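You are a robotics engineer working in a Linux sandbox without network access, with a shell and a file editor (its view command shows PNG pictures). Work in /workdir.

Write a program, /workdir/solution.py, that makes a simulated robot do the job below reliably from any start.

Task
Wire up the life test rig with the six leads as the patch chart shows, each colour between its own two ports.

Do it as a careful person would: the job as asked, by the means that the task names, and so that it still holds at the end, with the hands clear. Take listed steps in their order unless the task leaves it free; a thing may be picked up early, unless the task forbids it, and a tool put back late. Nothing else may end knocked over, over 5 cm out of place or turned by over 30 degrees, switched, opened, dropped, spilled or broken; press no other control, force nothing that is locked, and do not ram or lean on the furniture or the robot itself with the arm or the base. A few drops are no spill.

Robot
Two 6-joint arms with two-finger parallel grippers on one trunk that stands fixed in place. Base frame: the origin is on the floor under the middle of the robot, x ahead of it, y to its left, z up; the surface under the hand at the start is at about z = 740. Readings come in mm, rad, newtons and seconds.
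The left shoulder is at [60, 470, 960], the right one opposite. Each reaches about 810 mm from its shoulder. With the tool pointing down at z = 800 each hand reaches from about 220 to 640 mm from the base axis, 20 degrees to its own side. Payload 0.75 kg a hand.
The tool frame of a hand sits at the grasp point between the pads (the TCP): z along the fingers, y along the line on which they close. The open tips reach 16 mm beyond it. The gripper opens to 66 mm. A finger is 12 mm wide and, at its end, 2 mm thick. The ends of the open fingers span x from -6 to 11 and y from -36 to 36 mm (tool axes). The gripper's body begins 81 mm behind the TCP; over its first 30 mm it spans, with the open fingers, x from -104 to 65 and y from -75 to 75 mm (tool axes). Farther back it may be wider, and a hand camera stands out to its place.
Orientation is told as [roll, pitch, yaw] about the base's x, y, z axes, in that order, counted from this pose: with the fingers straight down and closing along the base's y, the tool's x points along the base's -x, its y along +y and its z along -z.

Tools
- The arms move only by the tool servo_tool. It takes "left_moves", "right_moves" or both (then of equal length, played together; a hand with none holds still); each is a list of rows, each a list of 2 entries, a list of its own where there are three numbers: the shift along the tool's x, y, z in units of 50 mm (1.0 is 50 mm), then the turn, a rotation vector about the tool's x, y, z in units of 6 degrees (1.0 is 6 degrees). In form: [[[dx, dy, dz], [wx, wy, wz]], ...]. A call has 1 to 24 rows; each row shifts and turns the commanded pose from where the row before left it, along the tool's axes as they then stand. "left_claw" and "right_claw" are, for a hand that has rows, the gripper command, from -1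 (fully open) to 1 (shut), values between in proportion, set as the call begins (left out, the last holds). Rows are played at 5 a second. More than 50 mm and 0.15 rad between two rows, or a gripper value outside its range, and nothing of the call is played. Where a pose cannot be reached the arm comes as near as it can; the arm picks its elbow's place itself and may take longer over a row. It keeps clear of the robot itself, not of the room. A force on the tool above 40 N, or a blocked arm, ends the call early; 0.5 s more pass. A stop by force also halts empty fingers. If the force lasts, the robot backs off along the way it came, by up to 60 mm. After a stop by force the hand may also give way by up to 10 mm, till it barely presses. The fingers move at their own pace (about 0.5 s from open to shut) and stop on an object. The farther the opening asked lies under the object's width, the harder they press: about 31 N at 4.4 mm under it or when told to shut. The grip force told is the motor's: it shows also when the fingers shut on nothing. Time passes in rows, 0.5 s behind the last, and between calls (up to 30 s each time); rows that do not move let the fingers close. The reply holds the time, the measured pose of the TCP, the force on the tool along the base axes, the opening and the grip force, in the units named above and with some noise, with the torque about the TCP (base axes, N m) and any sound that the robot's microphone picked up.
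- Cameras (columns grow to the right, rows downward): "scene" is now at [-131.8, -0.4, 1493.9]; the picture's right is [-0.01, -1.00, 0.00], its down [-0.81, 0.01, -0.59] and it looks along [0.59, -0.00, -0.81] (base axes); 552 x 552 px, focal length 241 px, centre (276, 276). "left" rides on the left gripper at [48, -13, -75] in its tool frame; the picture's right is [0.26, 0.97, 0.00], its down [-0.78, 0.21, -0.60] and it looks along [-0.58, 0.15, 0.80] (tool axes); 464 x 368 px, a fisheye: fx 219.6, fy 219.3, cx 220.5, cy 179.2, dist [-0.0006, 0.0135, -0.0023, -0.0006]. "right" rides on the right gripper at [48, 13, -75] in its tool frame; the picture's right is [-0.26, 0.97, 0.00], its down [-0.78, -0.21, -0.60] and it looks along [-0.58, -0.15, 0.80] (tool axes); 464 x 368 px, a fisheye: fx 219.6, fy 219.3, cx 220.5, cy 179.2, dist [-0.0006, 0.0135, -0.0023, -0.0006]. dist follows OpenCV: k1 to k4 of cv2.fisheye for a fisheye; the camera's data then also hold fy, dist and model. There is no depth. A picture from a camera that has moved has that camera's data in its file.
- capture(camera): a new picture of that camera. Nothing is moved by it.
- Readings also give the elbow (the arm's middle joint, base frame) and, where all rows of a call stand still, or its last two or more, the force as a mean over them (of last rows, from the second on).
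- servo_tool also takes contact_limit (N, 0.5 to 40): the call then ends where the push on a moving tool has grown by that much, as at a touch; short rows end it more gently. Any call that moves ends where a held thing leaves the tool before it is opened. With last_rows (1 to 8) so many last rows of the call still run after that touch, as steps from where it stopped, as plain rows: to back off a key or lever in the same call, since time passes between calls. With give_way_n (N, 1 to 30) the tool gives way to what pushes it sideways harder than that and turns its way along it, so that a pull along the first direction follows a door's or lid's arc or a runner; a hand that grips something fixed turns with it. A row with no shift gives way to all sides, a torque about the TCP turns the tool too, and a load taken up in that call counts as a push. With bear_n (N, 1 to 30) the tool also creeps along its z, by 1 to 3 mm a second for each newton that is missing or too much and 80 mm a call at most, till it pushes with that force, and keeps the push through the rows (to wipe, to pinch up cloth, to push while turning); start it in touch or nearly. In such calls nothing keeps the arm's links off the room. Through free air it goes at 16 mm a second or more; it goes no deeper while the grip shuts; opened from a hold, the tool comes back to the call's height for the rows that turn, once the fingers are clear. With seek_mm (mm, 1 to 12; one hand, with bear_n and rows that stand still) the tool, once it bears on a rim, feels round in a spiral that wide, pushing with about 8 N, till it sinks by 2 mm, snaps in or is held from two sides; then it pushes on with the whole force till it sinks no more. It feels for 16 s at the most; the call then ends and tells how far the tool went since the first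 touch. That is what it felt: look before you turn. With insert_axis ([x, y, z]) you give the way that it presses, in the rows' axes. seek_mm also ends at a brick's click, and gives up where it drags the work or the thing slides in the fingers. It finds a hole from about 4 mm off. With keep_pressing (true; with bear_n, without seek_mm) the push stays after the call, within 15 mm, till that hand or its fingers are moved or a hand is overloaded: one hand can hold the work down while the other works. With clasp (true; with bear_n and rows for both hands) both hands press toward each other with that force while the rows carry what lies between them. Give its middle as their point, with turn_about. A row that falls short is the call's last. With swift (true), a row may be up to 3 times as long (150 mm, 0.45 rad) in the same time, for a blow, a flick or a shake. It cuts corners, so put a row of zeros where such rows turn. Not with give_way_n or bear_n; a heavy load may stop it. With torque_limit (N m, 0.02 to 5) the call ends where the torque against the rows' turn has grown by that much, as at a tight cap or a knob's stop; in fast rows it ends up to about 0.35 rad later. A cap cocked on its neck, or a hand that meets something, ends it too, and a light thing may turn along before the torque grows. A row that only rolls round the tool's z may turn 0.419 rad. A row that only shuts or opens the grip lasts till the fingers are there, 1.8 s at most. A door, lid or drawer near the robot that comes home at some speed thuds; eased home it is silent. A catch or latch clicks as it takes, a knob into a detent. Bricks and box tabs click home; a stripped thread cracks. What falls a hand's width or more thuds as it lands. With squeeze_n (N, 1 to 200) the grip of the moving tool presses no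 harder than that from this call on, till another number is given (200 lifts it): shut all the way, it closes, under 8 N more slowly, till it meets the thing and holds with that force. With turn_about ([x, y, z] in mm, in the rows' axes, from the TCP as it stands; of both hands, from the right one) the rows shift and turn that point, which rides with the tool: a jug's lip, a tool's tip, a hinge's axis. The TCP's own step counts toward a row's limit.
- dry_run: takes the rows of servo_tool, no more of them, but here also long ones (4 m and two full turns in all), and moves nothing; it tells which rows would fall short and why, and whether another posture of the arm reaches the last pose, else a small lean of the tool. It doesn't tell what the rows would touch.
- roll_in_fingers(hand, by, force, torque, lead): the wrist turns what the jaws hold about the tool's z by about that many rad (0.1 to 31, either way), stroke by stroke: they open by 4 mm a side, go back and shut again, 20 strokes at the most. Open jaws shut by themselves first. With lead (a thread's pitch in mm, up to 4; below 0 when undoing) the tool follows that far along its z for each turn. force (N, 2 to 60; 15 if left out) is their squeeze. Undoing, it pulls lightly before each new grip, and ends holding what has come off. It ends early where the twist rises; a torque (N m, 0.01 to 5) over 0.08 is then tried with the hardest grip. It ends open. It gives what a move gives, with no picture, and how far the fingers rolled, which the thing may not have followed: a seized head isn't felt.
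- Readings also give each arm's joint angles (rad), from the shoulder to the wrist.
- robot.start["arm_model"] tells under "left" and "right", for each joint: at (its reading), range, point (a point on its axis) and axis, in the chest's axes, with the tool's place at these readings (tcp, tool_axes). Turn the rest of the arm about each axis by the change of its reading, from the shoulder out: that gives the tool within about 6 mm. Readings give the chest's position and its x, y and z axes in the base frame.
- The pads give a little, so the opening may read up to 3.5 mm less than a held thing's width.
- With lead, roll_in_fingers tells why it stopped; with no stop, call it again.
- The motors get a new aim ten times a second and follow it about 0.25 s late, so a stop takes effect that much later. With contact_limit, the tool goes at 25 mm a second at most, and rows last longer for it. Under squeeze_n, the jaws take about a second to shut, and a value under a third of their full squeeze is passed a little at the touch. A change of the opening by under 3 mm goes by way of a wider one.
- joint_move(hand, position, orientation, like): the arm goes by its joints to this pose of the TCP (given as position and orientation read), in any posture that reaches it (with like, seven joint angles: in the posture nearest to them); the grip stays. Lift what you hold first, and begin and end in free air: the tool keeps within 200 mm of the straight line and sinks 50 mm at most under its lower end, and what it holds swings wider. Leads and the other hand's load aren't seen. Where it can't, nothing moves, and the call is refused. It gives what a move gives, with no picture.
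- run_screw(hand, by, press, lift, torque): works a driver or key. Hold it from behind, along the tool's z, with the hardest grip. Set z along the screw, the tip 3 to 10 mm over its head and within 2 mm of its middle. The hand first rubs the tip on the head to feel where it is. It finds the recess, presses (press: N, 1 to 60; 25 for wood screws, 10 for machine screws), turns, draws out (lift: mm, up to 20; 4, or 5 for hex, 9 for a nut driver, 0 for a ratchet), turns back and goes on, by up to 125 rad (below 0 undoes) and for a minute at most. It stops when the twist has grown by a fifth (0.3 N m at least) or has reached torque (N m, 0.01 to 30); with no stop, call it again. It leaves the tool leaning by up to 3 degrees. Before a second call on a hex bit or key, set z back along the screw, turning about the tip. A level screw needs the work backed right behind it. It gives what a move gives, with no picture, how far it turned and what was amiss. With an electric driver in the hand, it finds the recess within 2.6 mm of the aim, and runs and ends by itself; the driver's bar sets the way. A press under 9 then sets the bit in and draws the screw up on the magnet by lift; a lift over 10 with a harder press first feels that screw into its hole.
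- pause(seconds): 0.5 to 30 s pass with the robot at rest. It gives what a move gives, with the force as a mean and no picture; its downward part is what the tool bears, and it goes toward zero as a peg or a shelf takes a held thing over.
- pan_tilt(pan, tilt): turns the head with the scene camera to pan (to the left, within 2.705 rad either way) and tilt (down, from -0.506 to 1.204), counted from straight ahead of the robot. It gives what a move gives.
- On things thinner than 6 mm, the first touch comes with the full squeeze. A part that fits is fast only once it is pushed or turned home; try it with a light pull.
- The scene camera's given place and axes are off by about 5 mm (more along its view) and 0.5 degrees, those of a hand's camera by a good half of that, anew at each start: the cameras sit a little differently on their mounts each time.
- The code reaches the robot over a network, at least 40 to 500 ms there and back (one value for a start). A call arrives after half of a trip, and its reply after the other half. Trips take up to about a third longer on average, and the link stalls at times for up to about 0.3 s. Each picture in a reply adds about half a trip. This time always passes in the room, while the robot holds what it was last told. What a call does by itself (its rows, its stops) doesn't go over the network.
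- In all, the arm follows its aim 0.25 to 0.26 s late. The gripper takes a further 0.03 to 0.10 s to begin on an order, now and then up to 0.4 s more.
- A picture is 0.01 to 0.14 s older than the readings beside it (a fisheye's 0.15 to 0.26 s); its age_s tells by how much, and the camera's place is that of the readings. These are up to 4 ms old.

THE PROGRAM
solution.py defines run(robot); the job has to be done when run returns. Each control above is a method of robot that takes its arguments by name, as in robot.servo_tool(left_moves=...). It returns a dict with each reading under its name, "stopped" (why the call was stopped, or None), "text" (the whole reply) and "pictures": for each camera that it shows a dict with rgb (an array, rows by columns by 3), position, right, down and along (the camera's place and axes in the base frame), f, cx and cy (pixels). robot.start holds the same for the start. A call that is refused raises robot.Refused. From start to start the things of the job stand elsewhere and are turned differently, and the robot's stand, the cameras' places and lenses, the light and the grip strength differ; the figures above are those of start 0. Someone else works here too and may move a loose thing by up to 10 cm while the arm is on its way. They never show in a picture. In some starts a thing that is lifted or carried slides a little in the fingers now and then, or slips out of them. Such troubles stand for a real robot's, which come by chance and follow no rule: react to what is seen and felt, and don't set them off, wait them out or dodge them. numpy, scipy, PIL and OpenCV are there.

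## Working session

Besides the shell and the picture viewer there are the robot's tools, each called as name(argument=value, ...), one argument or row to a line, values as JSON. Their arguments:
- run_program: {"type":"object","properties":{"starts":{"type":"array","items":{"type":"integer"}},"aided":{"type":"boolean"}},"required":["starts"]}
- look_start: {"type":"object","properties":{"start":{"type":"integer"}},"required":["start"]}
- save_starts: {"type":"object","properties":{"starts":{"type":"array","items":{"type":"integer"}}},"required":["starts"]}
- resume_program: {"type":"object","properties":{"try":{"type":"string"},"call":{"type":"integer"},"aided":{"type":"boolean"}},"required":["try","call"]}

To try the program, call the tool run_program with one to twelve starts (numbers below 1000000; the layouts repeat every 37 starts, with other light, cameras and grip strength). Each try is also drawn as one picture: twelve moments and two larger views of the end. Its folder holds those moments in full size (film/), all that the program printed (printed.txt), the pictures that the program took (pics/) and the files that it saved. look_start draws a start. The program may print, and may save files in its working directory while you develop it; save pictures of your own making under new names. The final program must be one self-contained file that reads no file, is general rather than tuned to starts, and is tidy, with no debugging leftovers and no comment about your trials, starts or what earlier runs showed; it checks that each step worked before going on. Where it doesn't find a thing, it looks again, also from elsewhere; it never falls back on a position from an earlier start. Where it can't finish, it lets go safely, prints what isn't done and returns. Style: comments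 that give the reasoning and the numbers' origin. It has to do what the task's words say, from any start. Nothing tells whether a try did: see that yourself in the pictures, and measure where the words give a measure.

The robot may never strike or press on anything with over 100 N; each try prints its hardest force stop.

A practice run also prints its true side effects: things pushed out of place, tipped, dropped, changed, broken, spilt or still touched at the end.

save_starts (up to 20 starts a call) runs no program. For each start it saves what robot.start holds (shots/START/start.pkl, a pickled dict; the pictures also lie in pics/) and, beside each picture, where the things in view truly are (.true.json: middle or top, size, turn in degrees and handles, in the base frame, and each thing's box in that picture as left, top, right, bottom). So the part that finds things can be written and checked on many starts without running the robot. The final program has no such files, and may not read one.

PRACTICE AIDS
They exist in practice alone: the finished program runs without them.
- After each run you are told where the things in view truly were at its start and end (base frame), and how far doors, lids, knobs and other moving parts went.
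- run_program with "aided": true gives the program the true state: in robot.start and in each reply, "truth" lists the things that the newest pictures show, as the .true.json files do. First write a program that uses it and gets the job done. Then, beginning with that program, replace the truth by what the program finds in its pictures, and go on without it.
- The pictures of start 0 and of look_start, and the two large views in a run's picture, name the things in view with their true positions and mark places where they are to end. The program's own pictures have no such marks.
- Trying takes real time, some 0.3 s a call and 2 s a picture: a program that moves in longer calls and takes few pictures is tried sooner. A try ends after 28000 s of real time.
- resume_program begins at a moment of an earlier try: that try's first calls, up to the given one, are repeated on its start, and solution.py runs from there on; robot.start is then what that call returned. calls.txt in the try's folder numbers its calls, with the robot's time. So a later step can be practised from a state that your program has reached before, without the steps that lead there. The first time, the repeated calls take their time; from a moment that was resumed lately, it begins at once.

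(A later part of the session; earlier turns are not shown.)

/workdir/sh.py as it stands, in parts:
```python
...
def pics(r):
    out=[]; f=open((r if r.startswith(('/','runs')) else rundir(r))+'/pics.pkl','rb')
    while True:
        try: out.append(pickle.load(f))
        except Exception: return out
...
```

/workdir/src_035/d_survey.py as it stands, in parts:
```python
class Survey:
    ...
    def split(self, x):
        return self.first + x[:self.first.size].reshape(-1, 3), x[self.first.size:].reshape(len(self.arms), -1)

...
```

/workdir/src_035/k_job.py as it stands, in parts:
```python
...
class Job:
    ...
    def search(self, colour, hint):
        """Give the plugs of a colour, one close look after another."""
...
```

```bash
cd /workdir && cat > st_snap2.py <<'E'
import sys,glob,re,numpy as np
from sh import pics
rows=[]
for r in sys.argv[1:]:
  for d in sorted(glob.glob(f'runs/{int(r):03d}_*')):
    P=pics(d); L=open(d+'/log.txt').read().split('\n'); k=0
    for i,l in enumerate(L):
        m=re.match(r'    #(\d+) pic (\d+)',l)
        if m: k=int(m[2])
        if l.startswith('plan'): job=l.split()[1:6]
        if l.startswith('sight goal'): sg=l
        if l.startswith('PECK 0 True'):
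            c=[t for t in P[k]['truth'] if t['name']==job[0]+' plug' and t['centre'][2]>800 and t['tilt']<30]
            if not c: continue
            c=min(c,key=lambda t:np.linalg.norm(np.subtract(t['centre'],P[k]['pose'][0]))); 
            later=[t for p in P[k+1:] for t in p['truth'] or [] if t['name']==c['name'] and t['tilt']<12 and t['centre'][2]<823 and np.linalg.norm(np.subtract(t['centre'],c['centre'])[:2])<22]
            if not later: continue
            base=798 if job[3]=='sample' else 813
            z=later[-1]['centre'][2]-base
            if z>10: continue
            side=P[k]['cam']; q=P[k]['state'][side+'_joint angles']; ax=P[k]['pose'][1]
            j=i-1; Fs=[]
            while not L[j].startswith('  entry'):
                if L[j].startswith('  push'): Fs.append([float(x) for x in re.search(r'F \(([^)]*)\)',L[j-1])[1].split()])
                j-=1
            if not Fs: continue
            yaw=np.arctan2(ax[1,2],ax[0,2]); R=np.array([[np.cos(yaw),np.sin(yaw)],[-np.sin(yaw),np.cos(yaw)]])
            tip=[float(x) for x in re.search(r'tip \(([^)]*)\) (\S+)',sg)[1].split()]; lean=float(re.search(r'tip \(([^)]*)\) (\S+)',sg)[2])
            rows.append((job[3][0]+job[4],side[0],r,d[-3:],int(z),tip,lean,round(yaw,2),np.round(q,2)[[0,1,3,4,5,6]].tolist(),(R@Fs[-1][:2]).round().tolist(),Fs[-1][2],round(np.degrees(np.arcsin(ax[2,1])),1),c['tilt']))
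for x in sorted(rows,key=lambda x:(x[0],-x[4])):
    if x[0] in('c3','bEARTH') or x[4]>1: print(*x)
E
python st_snap2.py 35 32
```

```text
bEARTH l 35 122 6 [23.1, 1.21, 27.1] -0.03 -0.03 [0.74, 0.5, 2.0, -1.75, 0.57, 2.31] [-0.0, 1.0] 6.0 0.9 2
bEARTH l 32 t85 4 [25.6, 0.52, 28.1] 0.03 -0.03 [0.73, 0.5, 2.0, -1.76, 0.57, 2.33] [0.0, 0.0] 6.0 0.0 0
bEARTH l 32 t55 2 [27.1, 0.63, 28.8] 0.04 0.13 [0.89, 0.84, 1.31, -1.28, 0.82, 1.84] [2.0, -1.0] 6.0 0.9 1
bEARTH l 32 t53 1 [31.0, 0.05, 21.5] 0.13 -1.07 [0.18, 0.64, 1.71, 1.44, 0.65, -2.04] [5.0, 3.0] 8.0 0.7 8
bEARTH l 35 114 0 [25.2, -0.89, 28.0] -0.0 -1.16 [0.28, 0.59, 1.77, 1.4, 0.61, -2.07] [1.0, -3.0] 5.0 0.9 5
bEARTH l 35 118 0 [26.9, 1.62, 27.7] 0.07 0.04 [1.01, 0.62, 1.77, -1.48, 0.79, 2.13] [-4.0, 1.0] 15.0 0.6 1
bEARTH l 35 151 0 [27.0, -1.03, 29.5] -0.03 -1.15 [0.27, 0.57, 1.79, 1.41, 0.6, -2.04] [1.0, -3.0] 6.0 -0.5 1
bEARTH l 35 t58 0 [21.9, 0.48, 29.8] -0.09 -0.14 [0.94, 0.67, 1.58, -1.24, 0.56, 1.59] [1.0, -3.0] 6.0 0.4 1
bEARTH l 35 t59 0 [28.1, -1.08, 30.5] -0.05 -0.13 [0.79, 0.76, 1.41, -1.19, 0.61, 1.57] [3.0, -3.0] 9.0 0.4 1
bEARTH l 35 t60 0 [25.7, -0.53, 28.2] 0.02 0.04 [0.84, 0.52, 1.96, -1.73, 0.64, 2.33] [2.0, -1.0] 7.0 0.0 1
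bEARTH l 35 t61 0 [25.7, -0.24, 28.5] 0.0 -0.04 [0.81, 0.69, 1.59, -1.39, 0.6, 1.97] [-0.0, 2.0] 8.0 -0.3 2
bEARTH l 35 t74 0 [23.3, 0.07, 30.5] -0.21 -0.75 [0.68, 0.96, 0.92, 0.0, 0.6, -0.14] [20.0, -1.0] 8.0 -0.6 1
bEARTH l 35 t87 0 [24.4, -0.65, 26.6] 0.03 -0.13 [0.95, 0.73, 1.51, -1.32, 0.65, 1.82] [-3.0, 4.0] 7.0 0.7 3
bEARTH l 35 t89 0 [26.4, -0.33, 28.3] 0.06 0.12 [0.76, 0.68, 1.62, -1.45, 0.64, 2.0] [-2.0, 2.0] 9.0 0.8 2
bEARTH l 35 t92 0 [24.9, -0.16, 29.4] -0.03 0.0 [0.87, 0.78, 1.36, -1.21, 0.7, 1.74] [-6.0, 5.0] 12.0 -1.0 2
bEARTH l 32 t49 0 [26.8, -1.05, 30.5] 0.0 -0.99 [0.14, 0.65, 1.66, 1.43, 0.67, -2.01] [4.0, 4.0] 9.0 -0.2 1
bEARTH l 32 t50 0 [23.8, 0.15, 30.0] -0.03 -0.21 [0.93, 0.71, 1.52, -1.3, 0.57, 1.75] [-3.0, 4.0] 9.0 -0.0 2
bEARTH l 32 t51 0 [25.2, -0.38, 25.0] 0.05 0.12 [0.82, 0.68, 1.64, -1.43, 0.72, 1.98] [1.0, -4.0] 7.0 -0.2 1
bEARTH l 32 t52 0 [24.7, 0.73, 29.5] -0.12 0.14 [0.72, 0.69, 1.52, -1.13, 0.62, 1.71] [0.0, 1.0] 5.0 -0.1 1
bEARTH l 32 t54 0 [26.7, 1.0, 27.8] 0.06 0.07 [0.74, 0.64, 1.72, -1.49, 0.63, 2.04] [3.0, -5.0] 7.0 0.3 3
bEARTH l 32 t56 0 [23.9, 0.71, 32.5] -0.15 -1.24 [0.43, 0.69, 1.49, 1.09, 0.61, -1.59] [-4.0, -6.0] 8.0 0.1 0
bEARTH l 32 t57 0 [26.0, 0.46, 26.1] 0.06 0.04 [0.73, 0.65, 1.69, -1.48, 0.58, 1.99] [-2.0, 1.0] 7.0 -0.3 0
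bEARTH l 32 t77 0 [24.7, 0.17, 27.7] -0.03 -1.15 [0.26, 0.59, 1.78, 1.42, 0.62, -2.07] [-0.0, -1.0] 8.0 0.0 2
bPOS l 35 t87 3 [25.1, -0.52, 26.4] -0.0 -0.22 [0.97, 0.81, 1.31, -1.07, 0.62, 1.51] [-5.0, 3.0] 11.0 -0.0 6
c1 r 35 t74 2 [25.3, -0.62, 27.8] -0.06 -0.1 [0.65, 0.76, 1.38, -0.96, 0.6, 1.63] [1.0, 2.0] 8.0 -0.2 6
c3 r 35 t61 4 [27.0, -0.38, 24.0] 0.09 0.04 [0.78, 0.63, 1.74, -1.63, 0.59, 2.13] [-0.0, -4.0] 8.0 1.0 2
c3 r 35 151 3 [25.2, -0.93, 30.3] -0.03 0.06 [0.8, 0.77, 1.4, -1.19, 0.59, 1.74] [1.0, 1.0] 7.0 0.3 2
c3 r 35 t89 3 [26.1, 0.28, 27.8] 0.02 0.0 [0.83, 0.73, 1.52, -1.4, 0.62, 1.97] [-0.0, -4.0] 11.0 0.3 1
c3 r 35 t58 2 [26.3, 1.05, 25.3] -0.06 -0.05 [0.8, 0.53, 1.9, -1.49, 0.65, 2.14] [-1.0, -0.0] 12.0 -0.1 3
c3 r 32 t54 2 [26.2, 2.82, 28.5] -0.0 0.13 [0.75, 0.76, 1.44, -1.22, 0.55, 1.68] [-5.0, -5.0] 6.0 0.4 2
c3 r 32 t81 1 [24.9, 0.73, 29.2] -0.0 1.22 [0.42, 0.41, 2.1, 1.7, 0.58, -2.33] [2.0, 2.0] 7.0 -0.4 4
c3 r 35 114 0 [25.2, -0.4, 28.8] -0.13 1.21 [0.48, 0.75, 1.36, 0.91, 0.6, -1.31] [1.0, -3.0] 10.0 -0.5 2
c3 r 35 118 0 [25.2, 1.98, 29.0] -0.06 1.21 [0.42, 0.4, 2.11, 1.72, 0.57, -2.33] [-0.0, 1.0] 8.0 -0.4 1
c3 r 35 122 0 [21.2, 0.3, 26.6] -0.01 0.06 [0.95, 0.69, 1.58, -1.26, 0.64, 1.83] [4.0, 5.0] 5.0 0.7 3
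c3 r 35 t59 0 [27.5, 1.05, 27.8] 0.04 1.15 [0.28, 0.64, 1.72, 1.59, 0.64, -2.06] [-4.0, 2.0] 12.0 0.4 0
c3 r 35 t60 0 [29.1, 0.92, 27.9] 0.09 -0.02 [0.96, 0.69, 1.59, -1.34, 0.75, 2.01] [4.0, 4.0] 5.0 0.3 4
c3 r 35 t74 0 [25.3, -0.69, 28.7] -0.08 -0.21 [0.53, 0.63, 1.7, -1.35, 0.55, 2.07] [4.0, 3.0] 6.0 0.9 2
c3 r 35 t87 0 [24.1, 0.11, 29.1] -0.18 1.17 [0.23, 0.49, 1.84, 1.1, 0.62, -1.75] [2.0, -7.0] 8.0 0.0 1
c3 r 35 t92 0 [24.5, -0.34, 27.1] 0.0 1.17 [0.3, 0.66, 1.65, 1.39, 0.66, -1.93] [2.0, -4.0] 5.0 0.5 2
c3 r 32 t49 0 [22.7, 0.33, 28.9] -0.25 0.81 [0.63, 0.88, 1.08, 0.22, 0.52, -0.36] [-16.0, 3.0] 11.0 0.6 2
c3 r 32 t50 0 [25.6, 0.85, 20.2] 0.14 0.93 [0.24, 0.49, 2.02, 1.85, 0.54, -2.29] [-2.0, -0.0] 9.0 1.0 11
c3 r 32 t51 0 [25.3, 0.73, 27.9] -0.07 -0.11 [0.8, 0.72, 1.48, -1.15, 0.72, 1.8] [-2.0, -3.0] 12.0 -0.4 2
c3 r 32 t52 0 [25.8, -0.07, 30.8] -0.18 1.23 [0.47, 0.68, 1.46, 0.86, 0.6, -1.33] [1.0, -3.0] 8.0 0.5 2
c3 r 32 t53 0 [21.7, -0.63, 26.9] -0.07 1.23 [0.54, 0.9, 1.15, 0.96, 0.58, -1.42] [-6.0, 6.0] 10.0 0.0 6
c3 r 32 t55 0 [26.1, 1.2, 29.6] -0.09 1.16 [0.31, 0.63, 1.63, 1.24, 0.63, -1.75] [1.0, -2.0] 7.0 0.8 2
c3 r 32 t56 0 [26.2, 0.81, 30.1] -0.12 1.16 [0.3, 0.72, 1.42, 1.1, 0.68, -1.51] [-2.0, -4.0] 13.0 0.7 2
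c3 r 32 t57 0 [21.7, -0.05, 25.1] -0.03 0.04 [0.86, 0.72, 1.57, -1.48, 0.62, 1.93] [1.0, -1.0] 10.0 -0.0 1
c3 r 32 t77 0 [25.8, 0.59, 28.3] -0.03 1.24 [0.45, 0.76, 1.39, 1.13, 0.61, -1.54] [3.0, -1.0] 12.0 0.1 6
c3 r 32 t85 0 [24.8, 0.22, 28.5] -0.03 0.12 [0.94, 0.66, 1.62, -1.32, 0.58, 1.81] [-1.0, -3.0] 5.0 -0.2 2
```

```bash
cd /workdir && wc -l src/*.py && cat dev.py && cat solution.py && cat src/a_geom.py src/b_arm.py
```

```text
   148 src/a_geom.py
   221 src/b_arm.py
   184 src/c_box.py
    40 src/d_survey.py
   127 src/e_plug.py
    97 src/f_chart.py
   150 src/g_hand.py
    68 src/h_held.py
   201 src/i_cell.py
   314 src/j_insert.py
   506 src/k_job.py
  2056 total
import sys,time,pickle,glob,os,traceback
INK_SCALE=4
for f in sorted(glob.glob('/workdir/src/*.py')):
    exec(compile(open(f).read(),f,'exec'))
np.set_printoptions(precision=2,suppress=True,linewidth=250)
PN={'sample':['EARTH','FEED','A','B','C'],'battery':['EARTH','POS','NEG'],'counter':['COM','1','2','3']}
def mk(f='/workdir/tpl4.pkl'):
    T=pickle.load(open(f,'rb')); B=[]
    for n,o in T.items():
        b=Box(n,[o['D'],o['W'],o['H']],o['pitch'],o['row'],PN[n],o['ink']); b.pose=o['pose'].copy(); B.append(b)
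    return B
def fmt(a):
    if isinstance(a,np.ndarray): return '('+' '.join(('%.0f' if abs(x)>=50 else '%.1f' if abs(x)>=3 else '%.2f')%x for x in a.ravel())+')'
    if isinstance(a,(list,tuple)): return '['+' '.join(map(fmt,a))+']'
    if isinstance(a,(float,np.floating)): return '%.2f'%a
    return str(a)
class Cap(BaseException): pass
L=None
def note(*a):
    if L is None: return
    if a[0]=='plan': L.now=a[1]
    if a[0]=='==': L.keep()
    L.say(*a)
def tag(t,grip=None):
    if L is not None: L.tag,L.grip=t,grip
class DevLink(Link):
    def __init__(s,robot,cap=1e9):
        super().__init__(robot); s.n=0; s.k=0; s.tag=''; s.grip=None; s.now=''; s.f=open('log.txt','w'); s.pf=open('pics.pkl','wb'); s.cell=None; s.cap=cap
    def say(s,*a): print(*map(fmt,a),file=s.f,flush=True)
    def keep(s):
        c=s.cell
        st=dict(arms=[(a.error,a.lead,a.aim,a.shoulder) for a in c.arms],boxes=[b.pose for b in c.bench.boxes],chart=c.bench.chart,
                sockets=[(x.colour,x.filled) for x in c.bench.sockets],shift=c.head_shift,front=c.front,parked=[a in c.parked for a in c.arms])
        pickle.dump(st,open(f'state{s.n}.pkl','wb'))
    def call(s,name,**k):
        if s.readings['clock']>s.cap: raise Cap()
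        r=super().call(name,**k); s.n+=1
        if 'left_position' in r:
            ex=[l[:150] for l in r['text'].split('\n') if l.startswith('heard') or 'out of reach' in l]
            if 'squeeze_n' in k: ex+=[r['left_grasp_force'],r['right_grasp_force']]
            for h in('left','right'):
                if h+'_moves' in k or k.get('hand')==h:
                    s.say(f"    #{s.n} [{r['clock']}] {h[0]} n={len(k.get(h+'_moves',[]))}",np.array(r[h+'_position']),'F',np.array(r[h+'_ft_force']).round(),'op',r[h+'_opening'],('STOP '+r['stopped'][:110]) if r['stopped'] else '',ex or '')
        if name=='capture':
            p=dict(r['pictures'][k['camera']]); p['tag']=s.tag; p['cam']=k['camera']; p['truth']=r.get('truth'); p['state']={a:b for a,b in s.readings.items() if a not in('pictures','truth','text','arm_model')}
            c=s.cell; p['extra']=None
            if c:
                p['boxes']=[b.pose.copy() for b in c.bench.boxes]; p['chart']=c.bench.chart; p['filled']=[x.filled for x in c.bench.sockets]; p['job']=s.now
                if k['camera']=='scene': v=View(p).moved(c.head_shift)
                else:
                    a=c.arms[k['camera']=='right']; v=a.view(p); p['pose']=a.pose()
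                    if s.grip: p['extra']=((s.now or 'red').split()[0],*a.pose(),s.grip.tip.copy(),s.grip.lean)
                p['view']=(v.position,v.axes)
            p['rgb']=cv2.imencode('.png',p['rgb'])[1]; pickle.dump(p,s.pf); s.pf.flush()
            s.say(f'    #{s.n} pic',s.k,k['camera'],s.tag); s.k+=1; s.tag=''; s.grip=None
        return r
def restore(cell,state):
    st=pickle.load(open(state,'rb'))
    for a,x,p in zip(cell.arms,st['arms'],st['parked']):
        a.error,a.lead,a.aim,a.shoulder=x
        if p: cell.parked.add(a)
    for b,x in zip(cell.bench.boxes,st['boxes']): b.pose=x
    for b,x in zip(cell.bench.sockets,st['sockets']):
        b.colour,b.filled=x[:2]
    cell.bench.chart,cell.head_shift,cell.front=st['chart'],st['shift'],st['front']; cell.bench.rebuild()
def go(robot,cap=1e9,state=None,todo=None):
    global L
    L=link=DevLink(robot,cap); t=time.process_time()
    if 'arm_model' not in link.readings: link.readings=dict(link.readings,arm_model=pickle.load(open('/workdir/shots/0/start.pkl','rb'))['arm_model'])
    cell=link.cell=Cell(link,mk())
    try:
        if state: restore(cell,state)
        else: cell.prepare()
        (todo or Job.work)(Job(cell))
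    except Cap: link.say('CAP')
    except BaseException: link.say('CRASH',traceback.format_exc())
    n=sum(x.filled for x in cell.bench.sockets)
    link.say('END',n,'t',link.readings['clock'],'cpu',time.process_time()-t)
    print('filled',n)
import sys; sys.path.insert(0,'/workdir')
from dev import *
def run(robot): go(robot, cap=2100)
import base64
import contextlib
import functools
import itertools

import cv2
import numpy as np
from scipy import ndimage
from scipy.optimize import least_squares, linear_sum_assignment, minimize
from scipy.spatial import ConvexHull
from scipy.spatial.transform import Rotation

# ---------------------------------------------------------------------------
# Geometry. Lengths are in mm and angles in rad, in the base frame.
# ---------------------------------------------------------------------------
rad = np.radians
norm = np.linalg.norm
UP = np.array([0.0, 0.0, 1.0])
TABLE = 740.0  # height of the bench top


def rot_x(a):
    return np.array([[1, 0, 0], [0, np.cos(a), -np.sin(a)], [0, np.sin(a), np.cos(a)]])


def rot_y(a):
    return np.array([[np.cos(a), 0, np.sin(a)], [0, 1, 0], [-np.sin(a), 0, np.cos(a)]])


def rot_z(a):
    return np.array([[np.cos(a), -np.sin(a), 0], [np.sin(a), np.cos(a), 0], [0, 0, 1]])


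def rot_of(vector):
    return cv2.Rodrigues(np.array(vector, float))[0]


def vector_of(rotation):
    return Rotation.from_matrix(rotation).as_rotvec()


def wrap(a):
    return (a + np.pi) % (2 * np.pi) - np.pi


def unit(v):
    return v / (norm(v, axis=-1, keepdims=True) + 1e-12)


def heading(a):
    return np.stack([np.cos(a), np.sin(a), np.zeros_like(a, float)], -1)


def bearing(v):
    return np.arctan2(v[..., 1], v[..., 0])


def tool_axes(yaw, pitch=0.0, roll=0.0):
    """The tool's axes, as columns, for an orientation as the robot tells it."""
    return rot_z(yaw) @ rot_y(pitch) @ rot_x(roll) @ np.diag([-1.0, 1.0, -1.0])


class View:
    """A picture with its lens, seen from a pose (axes: right, down, along)."""

    def __init__(self, picture, position=None, axes=None):
        self.picture = picture
        self.rgb = picture["rgb"]
        if position is None:
            position = picture["position"]
            u, _, vt = np.linalg.svd(np.array([picture[k] for k in ("right", "down", "along")]).T)
            axes = u @ vt
        self.position, self.axes = np.array(position, float), axes
        self.focal = np.array([picture["f"], picture.get("fy", picture["f"])])
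        self.centre = np.array([picture["cx"], picture["cy"]])
        self.dist = picture["dist"] if picture.get("model") == "fisheye" else None

    def moved(self, change):
        """The same picture from a pose shifted by change[:3] and turned by change[3:]."""
        return View(self.picture, self.position + change[:3], rot_of(change[3:]) @ self.axes)

    def stretch(self, angle):
        a, k = angle * angle, self.dist
        return 1 + a * (k[0] + a * (k[1] + a * (k[2] + a * k[3])))

    def pixels(self, points):
        v = (np.asarray(points, float) - self.position) @ self.axes
        if self.dist is None:
            return self.centre + self.focal * v[..., :2] / np.maximum(v[..., 2:], 1e-3)
        r = np.hypot(v[..., :1], v[..., 1:2]) + 1e-9
        angle = np.minimum(np.arctan2(r, v[..., 2:]), 1.7)
        return self.centre + self.focal * v[..., :2] * (angle * self.stretch(angle) / r)

    def rays(self, pixels):
        p = (np.asarray(pixels, float) - self.centre) / self.focal
        if self.dist is None:
            return unit(np.concatenate([p, np.ones_like(p[..., :1])], -1)) @ self.axes.T
        r = np.hypot(p[..., :1], p[..., 1:]) + 1e-9
        angle = r
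        for _ in range(4):
            angle = r / self.stretch(angle)
        return np.concatenate([p * np.sin(angle) / r, np.cos(angle)], -1) @ self.axes.T

    def on_level(self, pixels, z):
        """Where the pixels' rays meet the level plane at height z."""
        d = self.rays(pixels)
        return self.position + d * (z - self.position[2]) / np.minimum(d[..., 2:], -1e-3)

    def shows(self, pixels, margin=0):
        """Which pixels lie in the picture; a fisheye's image circle ends 1.1 rad off its axis."""
        size = np.array(self.rgb.shape[1::-1])
        ok = np.all((pixels >= margin) & (pixels <= size - 1 - margin), -1)
        if self.dist is not None:
            ok &= norm(pixels - self.centre, axis=-1) < 1.1 * self.focal[0] - margin
        return ok

    def sample(self, image, points):
        """Values of an image at a two-dimensional array of points in space."""
        uv = self.pixels(points).astype(np.float32)
        return cv2.remap(image, uv, None, cv2.INTER_LINEAR, borderMode=cv2.BORDER_REPLICATE)

    def grey(self):
        return self.rgb.astype(np.float32).mean(2)


class Solid:
    """A convex thing, given by its corners."""

    def __init__(self, corners):
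        self.planes = np.unique(ConvexHull(corners).equations.round(6), axis=0)

    def heights(self, points):
        return np.asarray(points) @ self.planes[:, :3].T + self.planes[:, 3]

    def gap(self, points):
        """How far points lie outside, at least."""
        return functools.reduce(np.maximum, (points @ plane[:3] + plane[3] for plane in self.planes))

    def hides(self, eye, points, margin=0.0):
        start, end = self.heights(eye) - margin, self.heights(points) - margin
        crossing = start / np.where(np.abs(start - end) < 1e-9, 1e-9, start - end)
        enters = np.where(start > 0, np.where(end > 0, 2, crossing), 0).max(-1)
        leaves = np.where((start <= 0) & (end > 0), crossing, 1).min(-1)
        return enters < leaves


def corners(xs, ys, zs):
    return np.array(list(itertools.product(xs, ys, zs)), float)
# ---------------------------------------------------------------------------
# The arms: turn, shoulder, elbow, then a roll-pitch-roll wrist. Link lengths
# and ranges are those of robot.start["arm_model"].
# ---------------------------------------------------------------------------
UPPER_ARM, FOREARM, HAND = 305.9, 300.0, 199.7
CRANK = np.arctan2(60, 300)  # the elbow sits 60 mm off the upper arm's line
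# The elbow is straight at 0.2 rad; near there its friction reads as a force that stops the arm.
LOWEST = np.array([-3.0, -1.75, 0.55, -2.9, 0.27, -3.02])
HIGHEST = np.array([3.0, 1.17, 3.05, 2.9, 2.16, 3.02])
# What a plan keeps clear of those limits, so that a closer look may still shift a pose by 15 mm.
SPARE = np.array([0.1, 0.06, 0.18, 0.1, 0.07, 0.12])
# How far a joint's aim runs ahead of it when it turns backward and forward (friction and sag).
LEAD = np.array([[-3, -45, -10, -6, -6, -6], [3, -3, 2, 6, 6, 6]]) / 1000
STIFFNESS = np.array([130, 190, 400, 100, 130, 50.0])  # N m per rad, from how far pushed joints give
# Spread of what the readings get wrong: six joint zeros, the shoulder's place, and the camera's
# place and turn on its mount.
ARM_SPREAD = np.r_[0.01, 0.02, 0.03, 0.08, 0.05, 0.05, [3.0] * 3, [3.0] * 3, [0.007] * 3]


def chain(q):
    """The TCP (from the shoulder), the tool's axes, and each joint's place and axis."""
    turn = rot_z(q[0])
    elbow = turn @ rot_y(q[1] + CRANK)[:, 2] * UPPER_ARM
    fore = turn @ rot_y(q[1] + q[2])
    wrist = elbow + fore[:, 2] * FOREARM
    rolled = fore @ rot_z(q[3])
    axes = rolled @ rot_y(q[4]) @ rot_z(q[5])
    places = np.array([np.zeros(3), np.zeros(3), elbow, wrist, wrist, wrist])
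    spins = np.array([UP, turn[:, 1], turn[:, 1], fore[:, 2], rolled[:, 1], axes[:, 2]])
    return wrist + axes[:, 2] * HAND, axes, places, spins


def posture(tcp, axes):
    """Joint angles for one or many tool poses (from the shoulder), wrist bent forward; NaN if out of reach."""
    wrist = tcp - axes[..., 2] * HAND
    r = norm(wrist, axis=-1)
    r = np.where((r > 60) & (r < UPPER_ARM + FOREARM - 1), r, np.nan)
    lift = np.arccos((UPPER_ARM ** 2 + r * r - FOREARM ** 2) / (2 * UPPER_ARM * r))
    bend = np.arccos((r * r - UPPER_ARM ** 2 - FOREARM ** 2) / (2 * UPPER_ARM * FOREARM))
    turn, shoulder, elbow = bearing(wrist), np.arccos(wrist[..., 2] / r) - lift - CRANK, bend + CRANK
    pitch = (shoulder + elbow)[..., None]
    side, fore = heading(turn + np.pi / 2), np.sin(pitch) * heading(turn) + np.cos(pitch) * UP
    m = np.stack([np.cross(side, fore), side, fore], -2) @ axes
    return np.stack([turn, shoulder, elbow, bearing(m[..., 2]), np.arccos(np.clip(m[..., 2, 2], -1, 1)),
                     np.arctan2(m[..., 2, 1], -m[..., 2, 0])], -1)


class Trouble(Exception):
    """A step did not work out; the job goes on from a fresh look."""


class Link:
    """The robot, with its newest readings and a count of the snaps that it has heard."""

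    def __init__(self, robot):
        self.robot, self.readings, self.snaps = robot, robot.start, 0

    def call(self, name, **arguments):
        try:
            reply = getattr(self.robot, name)(**arguments)
        except self.robot.Refused as refusal:
            raise Trouble(f"the robot refused {name}: {refusal}") from None
        if "left_position" in reply:
            self.readings = reply
        self.snaps += any(line.startswith("heard") and "snap" in line for line in reply.get("text", "").splitlines())
        return reply

    def capture(self, camera):
        return self.call("capture", camera=camera)["pictures"][camera]


class Arm:
    """One arm. Joint angles are as read; poses are true ones, corrected by `error`."""

    def __init__(self, link, side):
        self.link, self.side = link, side
        self.sign = 1 if side == "right" else -1
        self.shoulder = np.add(link.readings["chest position"], link.readings["arm_model"][side]["point"][1])
        self.error = np.zeros(len(ARM_SPREAD))
        self.lead = LEAD.copy()
        self.update()
        self.aim = self.q.copy()
        self.adrift = False  # whether the robot's commanded pose may differ from `aim`

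    def reading(self, name):
        return self.link.readings[f"{self.side}_{name}"]

    def update(self):
        """Take the joint angles from the readings, sharpened by the steadier reading of the pose."""
        j = self.reading("joint angles")
        q = np.array([self.sign * j[0], j[1], j[3], self.sign * j[4], j[5], self.sign * j[6]])
        roll, pitch, yaw = self.reading("orientation")
        tcp, axes, places, spins = chain(q)
        jac = np.c_[np.cross(spins, tcp - places), HAND * spins].T
        miss = np.r_[self.reading("position") - self.shoulder - tcp, HAND * vector_of(tool_axes(yaw, pitch, roll) @ axes.T)]
        self.q = q + np.linalg.solve(jac.T @ jac + 50 ** 2 * np.eye(6), jac.T @ miss)

    def pose(self, q=None, error=None):
        error = self.error if error is None else error
        tcp, axes = chain((self.q if q is None else q) + error[:6])[:2]
        return self.shoulder + error[6:9] + tcp, axes

    def point(self, local, q=None):
        tcp, axes = self.pose(q)
        return tcp + np.asarray(local) @ axes.T

    def view(self, picture, q=None, error=None):
        """A picture of this hand's camera, from where the camera truly was."""
        q, error = self.q if q is None else q, self.error if error is None else error
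        told, (told_tcp, told_axes), (tcp, axes) = View(picture), chain(q)[:2], self.pose(q, error)
        mount = (told.position - self.shoulder - told_tcp) @ told_axes + error[9:12]
        return View(picture, tcp + axes @ mount, axes @ rot_of(error[12:]) @ told_axes.T @ told.axes)

    def look(self):
        # A picture can be 0.26 s older than the readings, so the arm must have come to rest.
        self.play([self.aim])
        return self.view(self.link.capture(self.side))

    def joints_for(self, tcp, axes, spare=SPARE):
        """Joint angles for one or many tool poses, and whether the arm reaches them."""
        q = posture(tcp - self.shoulder - self.error[6:9], axes) - self.error[:6]
        return q, np.all((q > LOWEST + spare) & (q < HIGHEST - spare), -1)

    def bring(self, q, local, place, along=None, toward=None, ease=(1, 1, 1, 0, 0, 0)):
        """Change q little, so that a point of the tool gets to a place, and its line `along` points
        `toward`. `ease` tells how freely each joint may take part. Near the stretched wrist, where
        the plugs go in, this stays tame while a full pose would spin the forearm."""
        q, ease = np.array(q, float), np.array(ease, float)
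        for _ in range(12):
            tcp, axes, places, spins = chain(q + self.error[:6])
            point = tcp + axes @ local
            jac, miss = np.cross(spins, point - places).T, place - self.shoulder - self.error[6:9] - point
            if along is not None:
                jac = np.r_[jac, 100 * np.cross(spins, axes @ along).T]
                miss = np.r_[miss, 100 * (toward - axes @ along)]
            jac = jac * ease
            step = ease * np.linalg.solve(jac.T @ jac + 9 * np.eye(6), jac.T @ miss)
            q += step * min(1, 0.3 / (np.abs(step).max() + 1e-9))
            if np.abs(step).max() < 1e-4:
                break
        return q

    def passing(self, q, place):
        """Joint angles like q with the TCP at a place, the wrist straightened as far as that needs; or None."""
        for bend in np.linspace(q[4], 0.4, 5):
            there = self.bring(np.r_[q[:4], bend, q[5]], np.zeros(3), place)
            if np.all((there > LOWEST) & (there < HIGHEST)) and norm(self.pose(there)[0] - place) < 5:
                return there
        return None

    def way(self, start, goal, step=30.0):
        """Joint angles from start to goal: the wrist turns evenly while the TCP goes straight."""
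        a, b = self.pose(start)[0], self.pose(goal)[0]
        count = int(max(norm(b - a) / step, norm(goal - start) / 0.14)) + 1
        while True:
            way = [self.bring(start + (goal - start) * t, np.zeros(3), a + (b - a) * t) for t in np.arange(1, count) / count]
            way = [q if q[2] > LOWEST[2] - 0.1 else start + (goal - start) * (i + 1) / count for i, q in enumerate(way)]
            if self.strain([start] + way + [goal]) < 1:
                return way + [goal]
            count += 1 + count // 5

    @staticmethod
    def rows(way):
        poses = [chain(q)[:2] for q in way]
        return [[list((p1 - p0) @ r0 / 50), list(vector_of(r0.T @ r1) / rad(6))]
                for (p0, r0), (p1, r1) in zip(poses, poses[1:])]

    def strain(self, way):
        """The longest row of a way, as a share of what is safe: 1 unit (50 mm) and 1.43 units (0.15 rad) are allowed."""
        return np.max(norm(self.rows(way), axis=2) / [0.95, 1.35])

    def play(self, way, opening=None, **options):
        """Aim at these joint angles in turn. Gives why the arm was stopped, or None."""
        allowed = 3 if options.get("swift") else 1
        way = [q for a, b in zip([self.aim, *way], way) for q in np.linspace(a, b, 2 + int((self.strain([a, b]) / allowed) ** 1.3))[1:]]
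        if opening is not None:
            options[self.side + "_claw"] = 1 - opening / 33
        for first in range(0, len(way), 24):
            part = list(way[first:first + 24])
            reply = self.link.call("servo_tool", **{self.side + "_moves": self.rows([self.aim] + part)}, **options)
            self.update()
            self.aim = np.array(self.q if reply["stopped"] else part[-1])
            self.adrift |= "out of reach" in reply["text"]
            if reply["stopped"]:
                return reply["stopped"]
        return None

    def jump(self, q):
        """Go by the robot's own joint_move. Rows count from the commanded pose, which the robot
        does not tell; after this move it is known."""
        tcp, axes = chain(q)[:2]
        yaw, pitch, roll = Rotation.from_matrix(axes @ tool_axes(0)).as_euler("ZYX")
        stopped = self.link.call("joint_move", hand=self.side, position=list(self.shoulder + tcp), orientation=[roll, pitch, yaw],
                                 like=[self.sign * q[0], q[1], 0.0, q[2], self.sign * q[3], q[4], self.sign * q[5]])["stopped"]
        self.update()
        self.aim, self.adrift = np.array(self.q if stopped else q), False

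    def move(self, *goals, step=30.0, **options):
        """Go through these joint angles; at the last, each joint is aimed beyond its goal by what
        friction holds back. Gives why the arm was stopped, or None."""
        change = goals[-1] - ([self.q] + list(goals))[-2]
        side, joints = (change > 0).astype(int), np.arange(6)
        moving = (np.abs(change) > 0.0006) | (len(goals) > 1)
        aims = [self.aim] + [q + self.lead.mean(0) for q in goals[:-1]] + [np.where(moving, goals[-1] + self.lead[side, joints], self.aim)]
        stopped = self.play([q for a, b in zip(aims, aims[1:]) for q in self.way(a, b, step)], **options)
        if not stopped:
            moving &= np.abs(change) > 0.01 * (len(goals) > 1)
            seen = np.clip(self.aim - self.q, LEAD[side, joints] - 0.015, LEAD[side, joints] + 0.015)
            self.lead[side[moving], joints[moving]] = seen[moving]
        return stopped

    def pushing(self, q, local, force):
        """The aim at which the arm, standing at q, puts this force (N) on a point of the tool."""
        tcp, axes, places, spins = chain(q)
        return q + np.cross(spins, tcp + axes @ local - places) @ force / 1000 / STIFFNESS

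    def rest(self):
        """Aim where the arm stands, so that it stops pressing on what it touches."""
        self.lead = LEAD.copy()
        reach = norm(chain(self.q)[0][:2])
        return self.q + [0, -0.02 * reach / 650, -0.004, 0, 0, 0]
```

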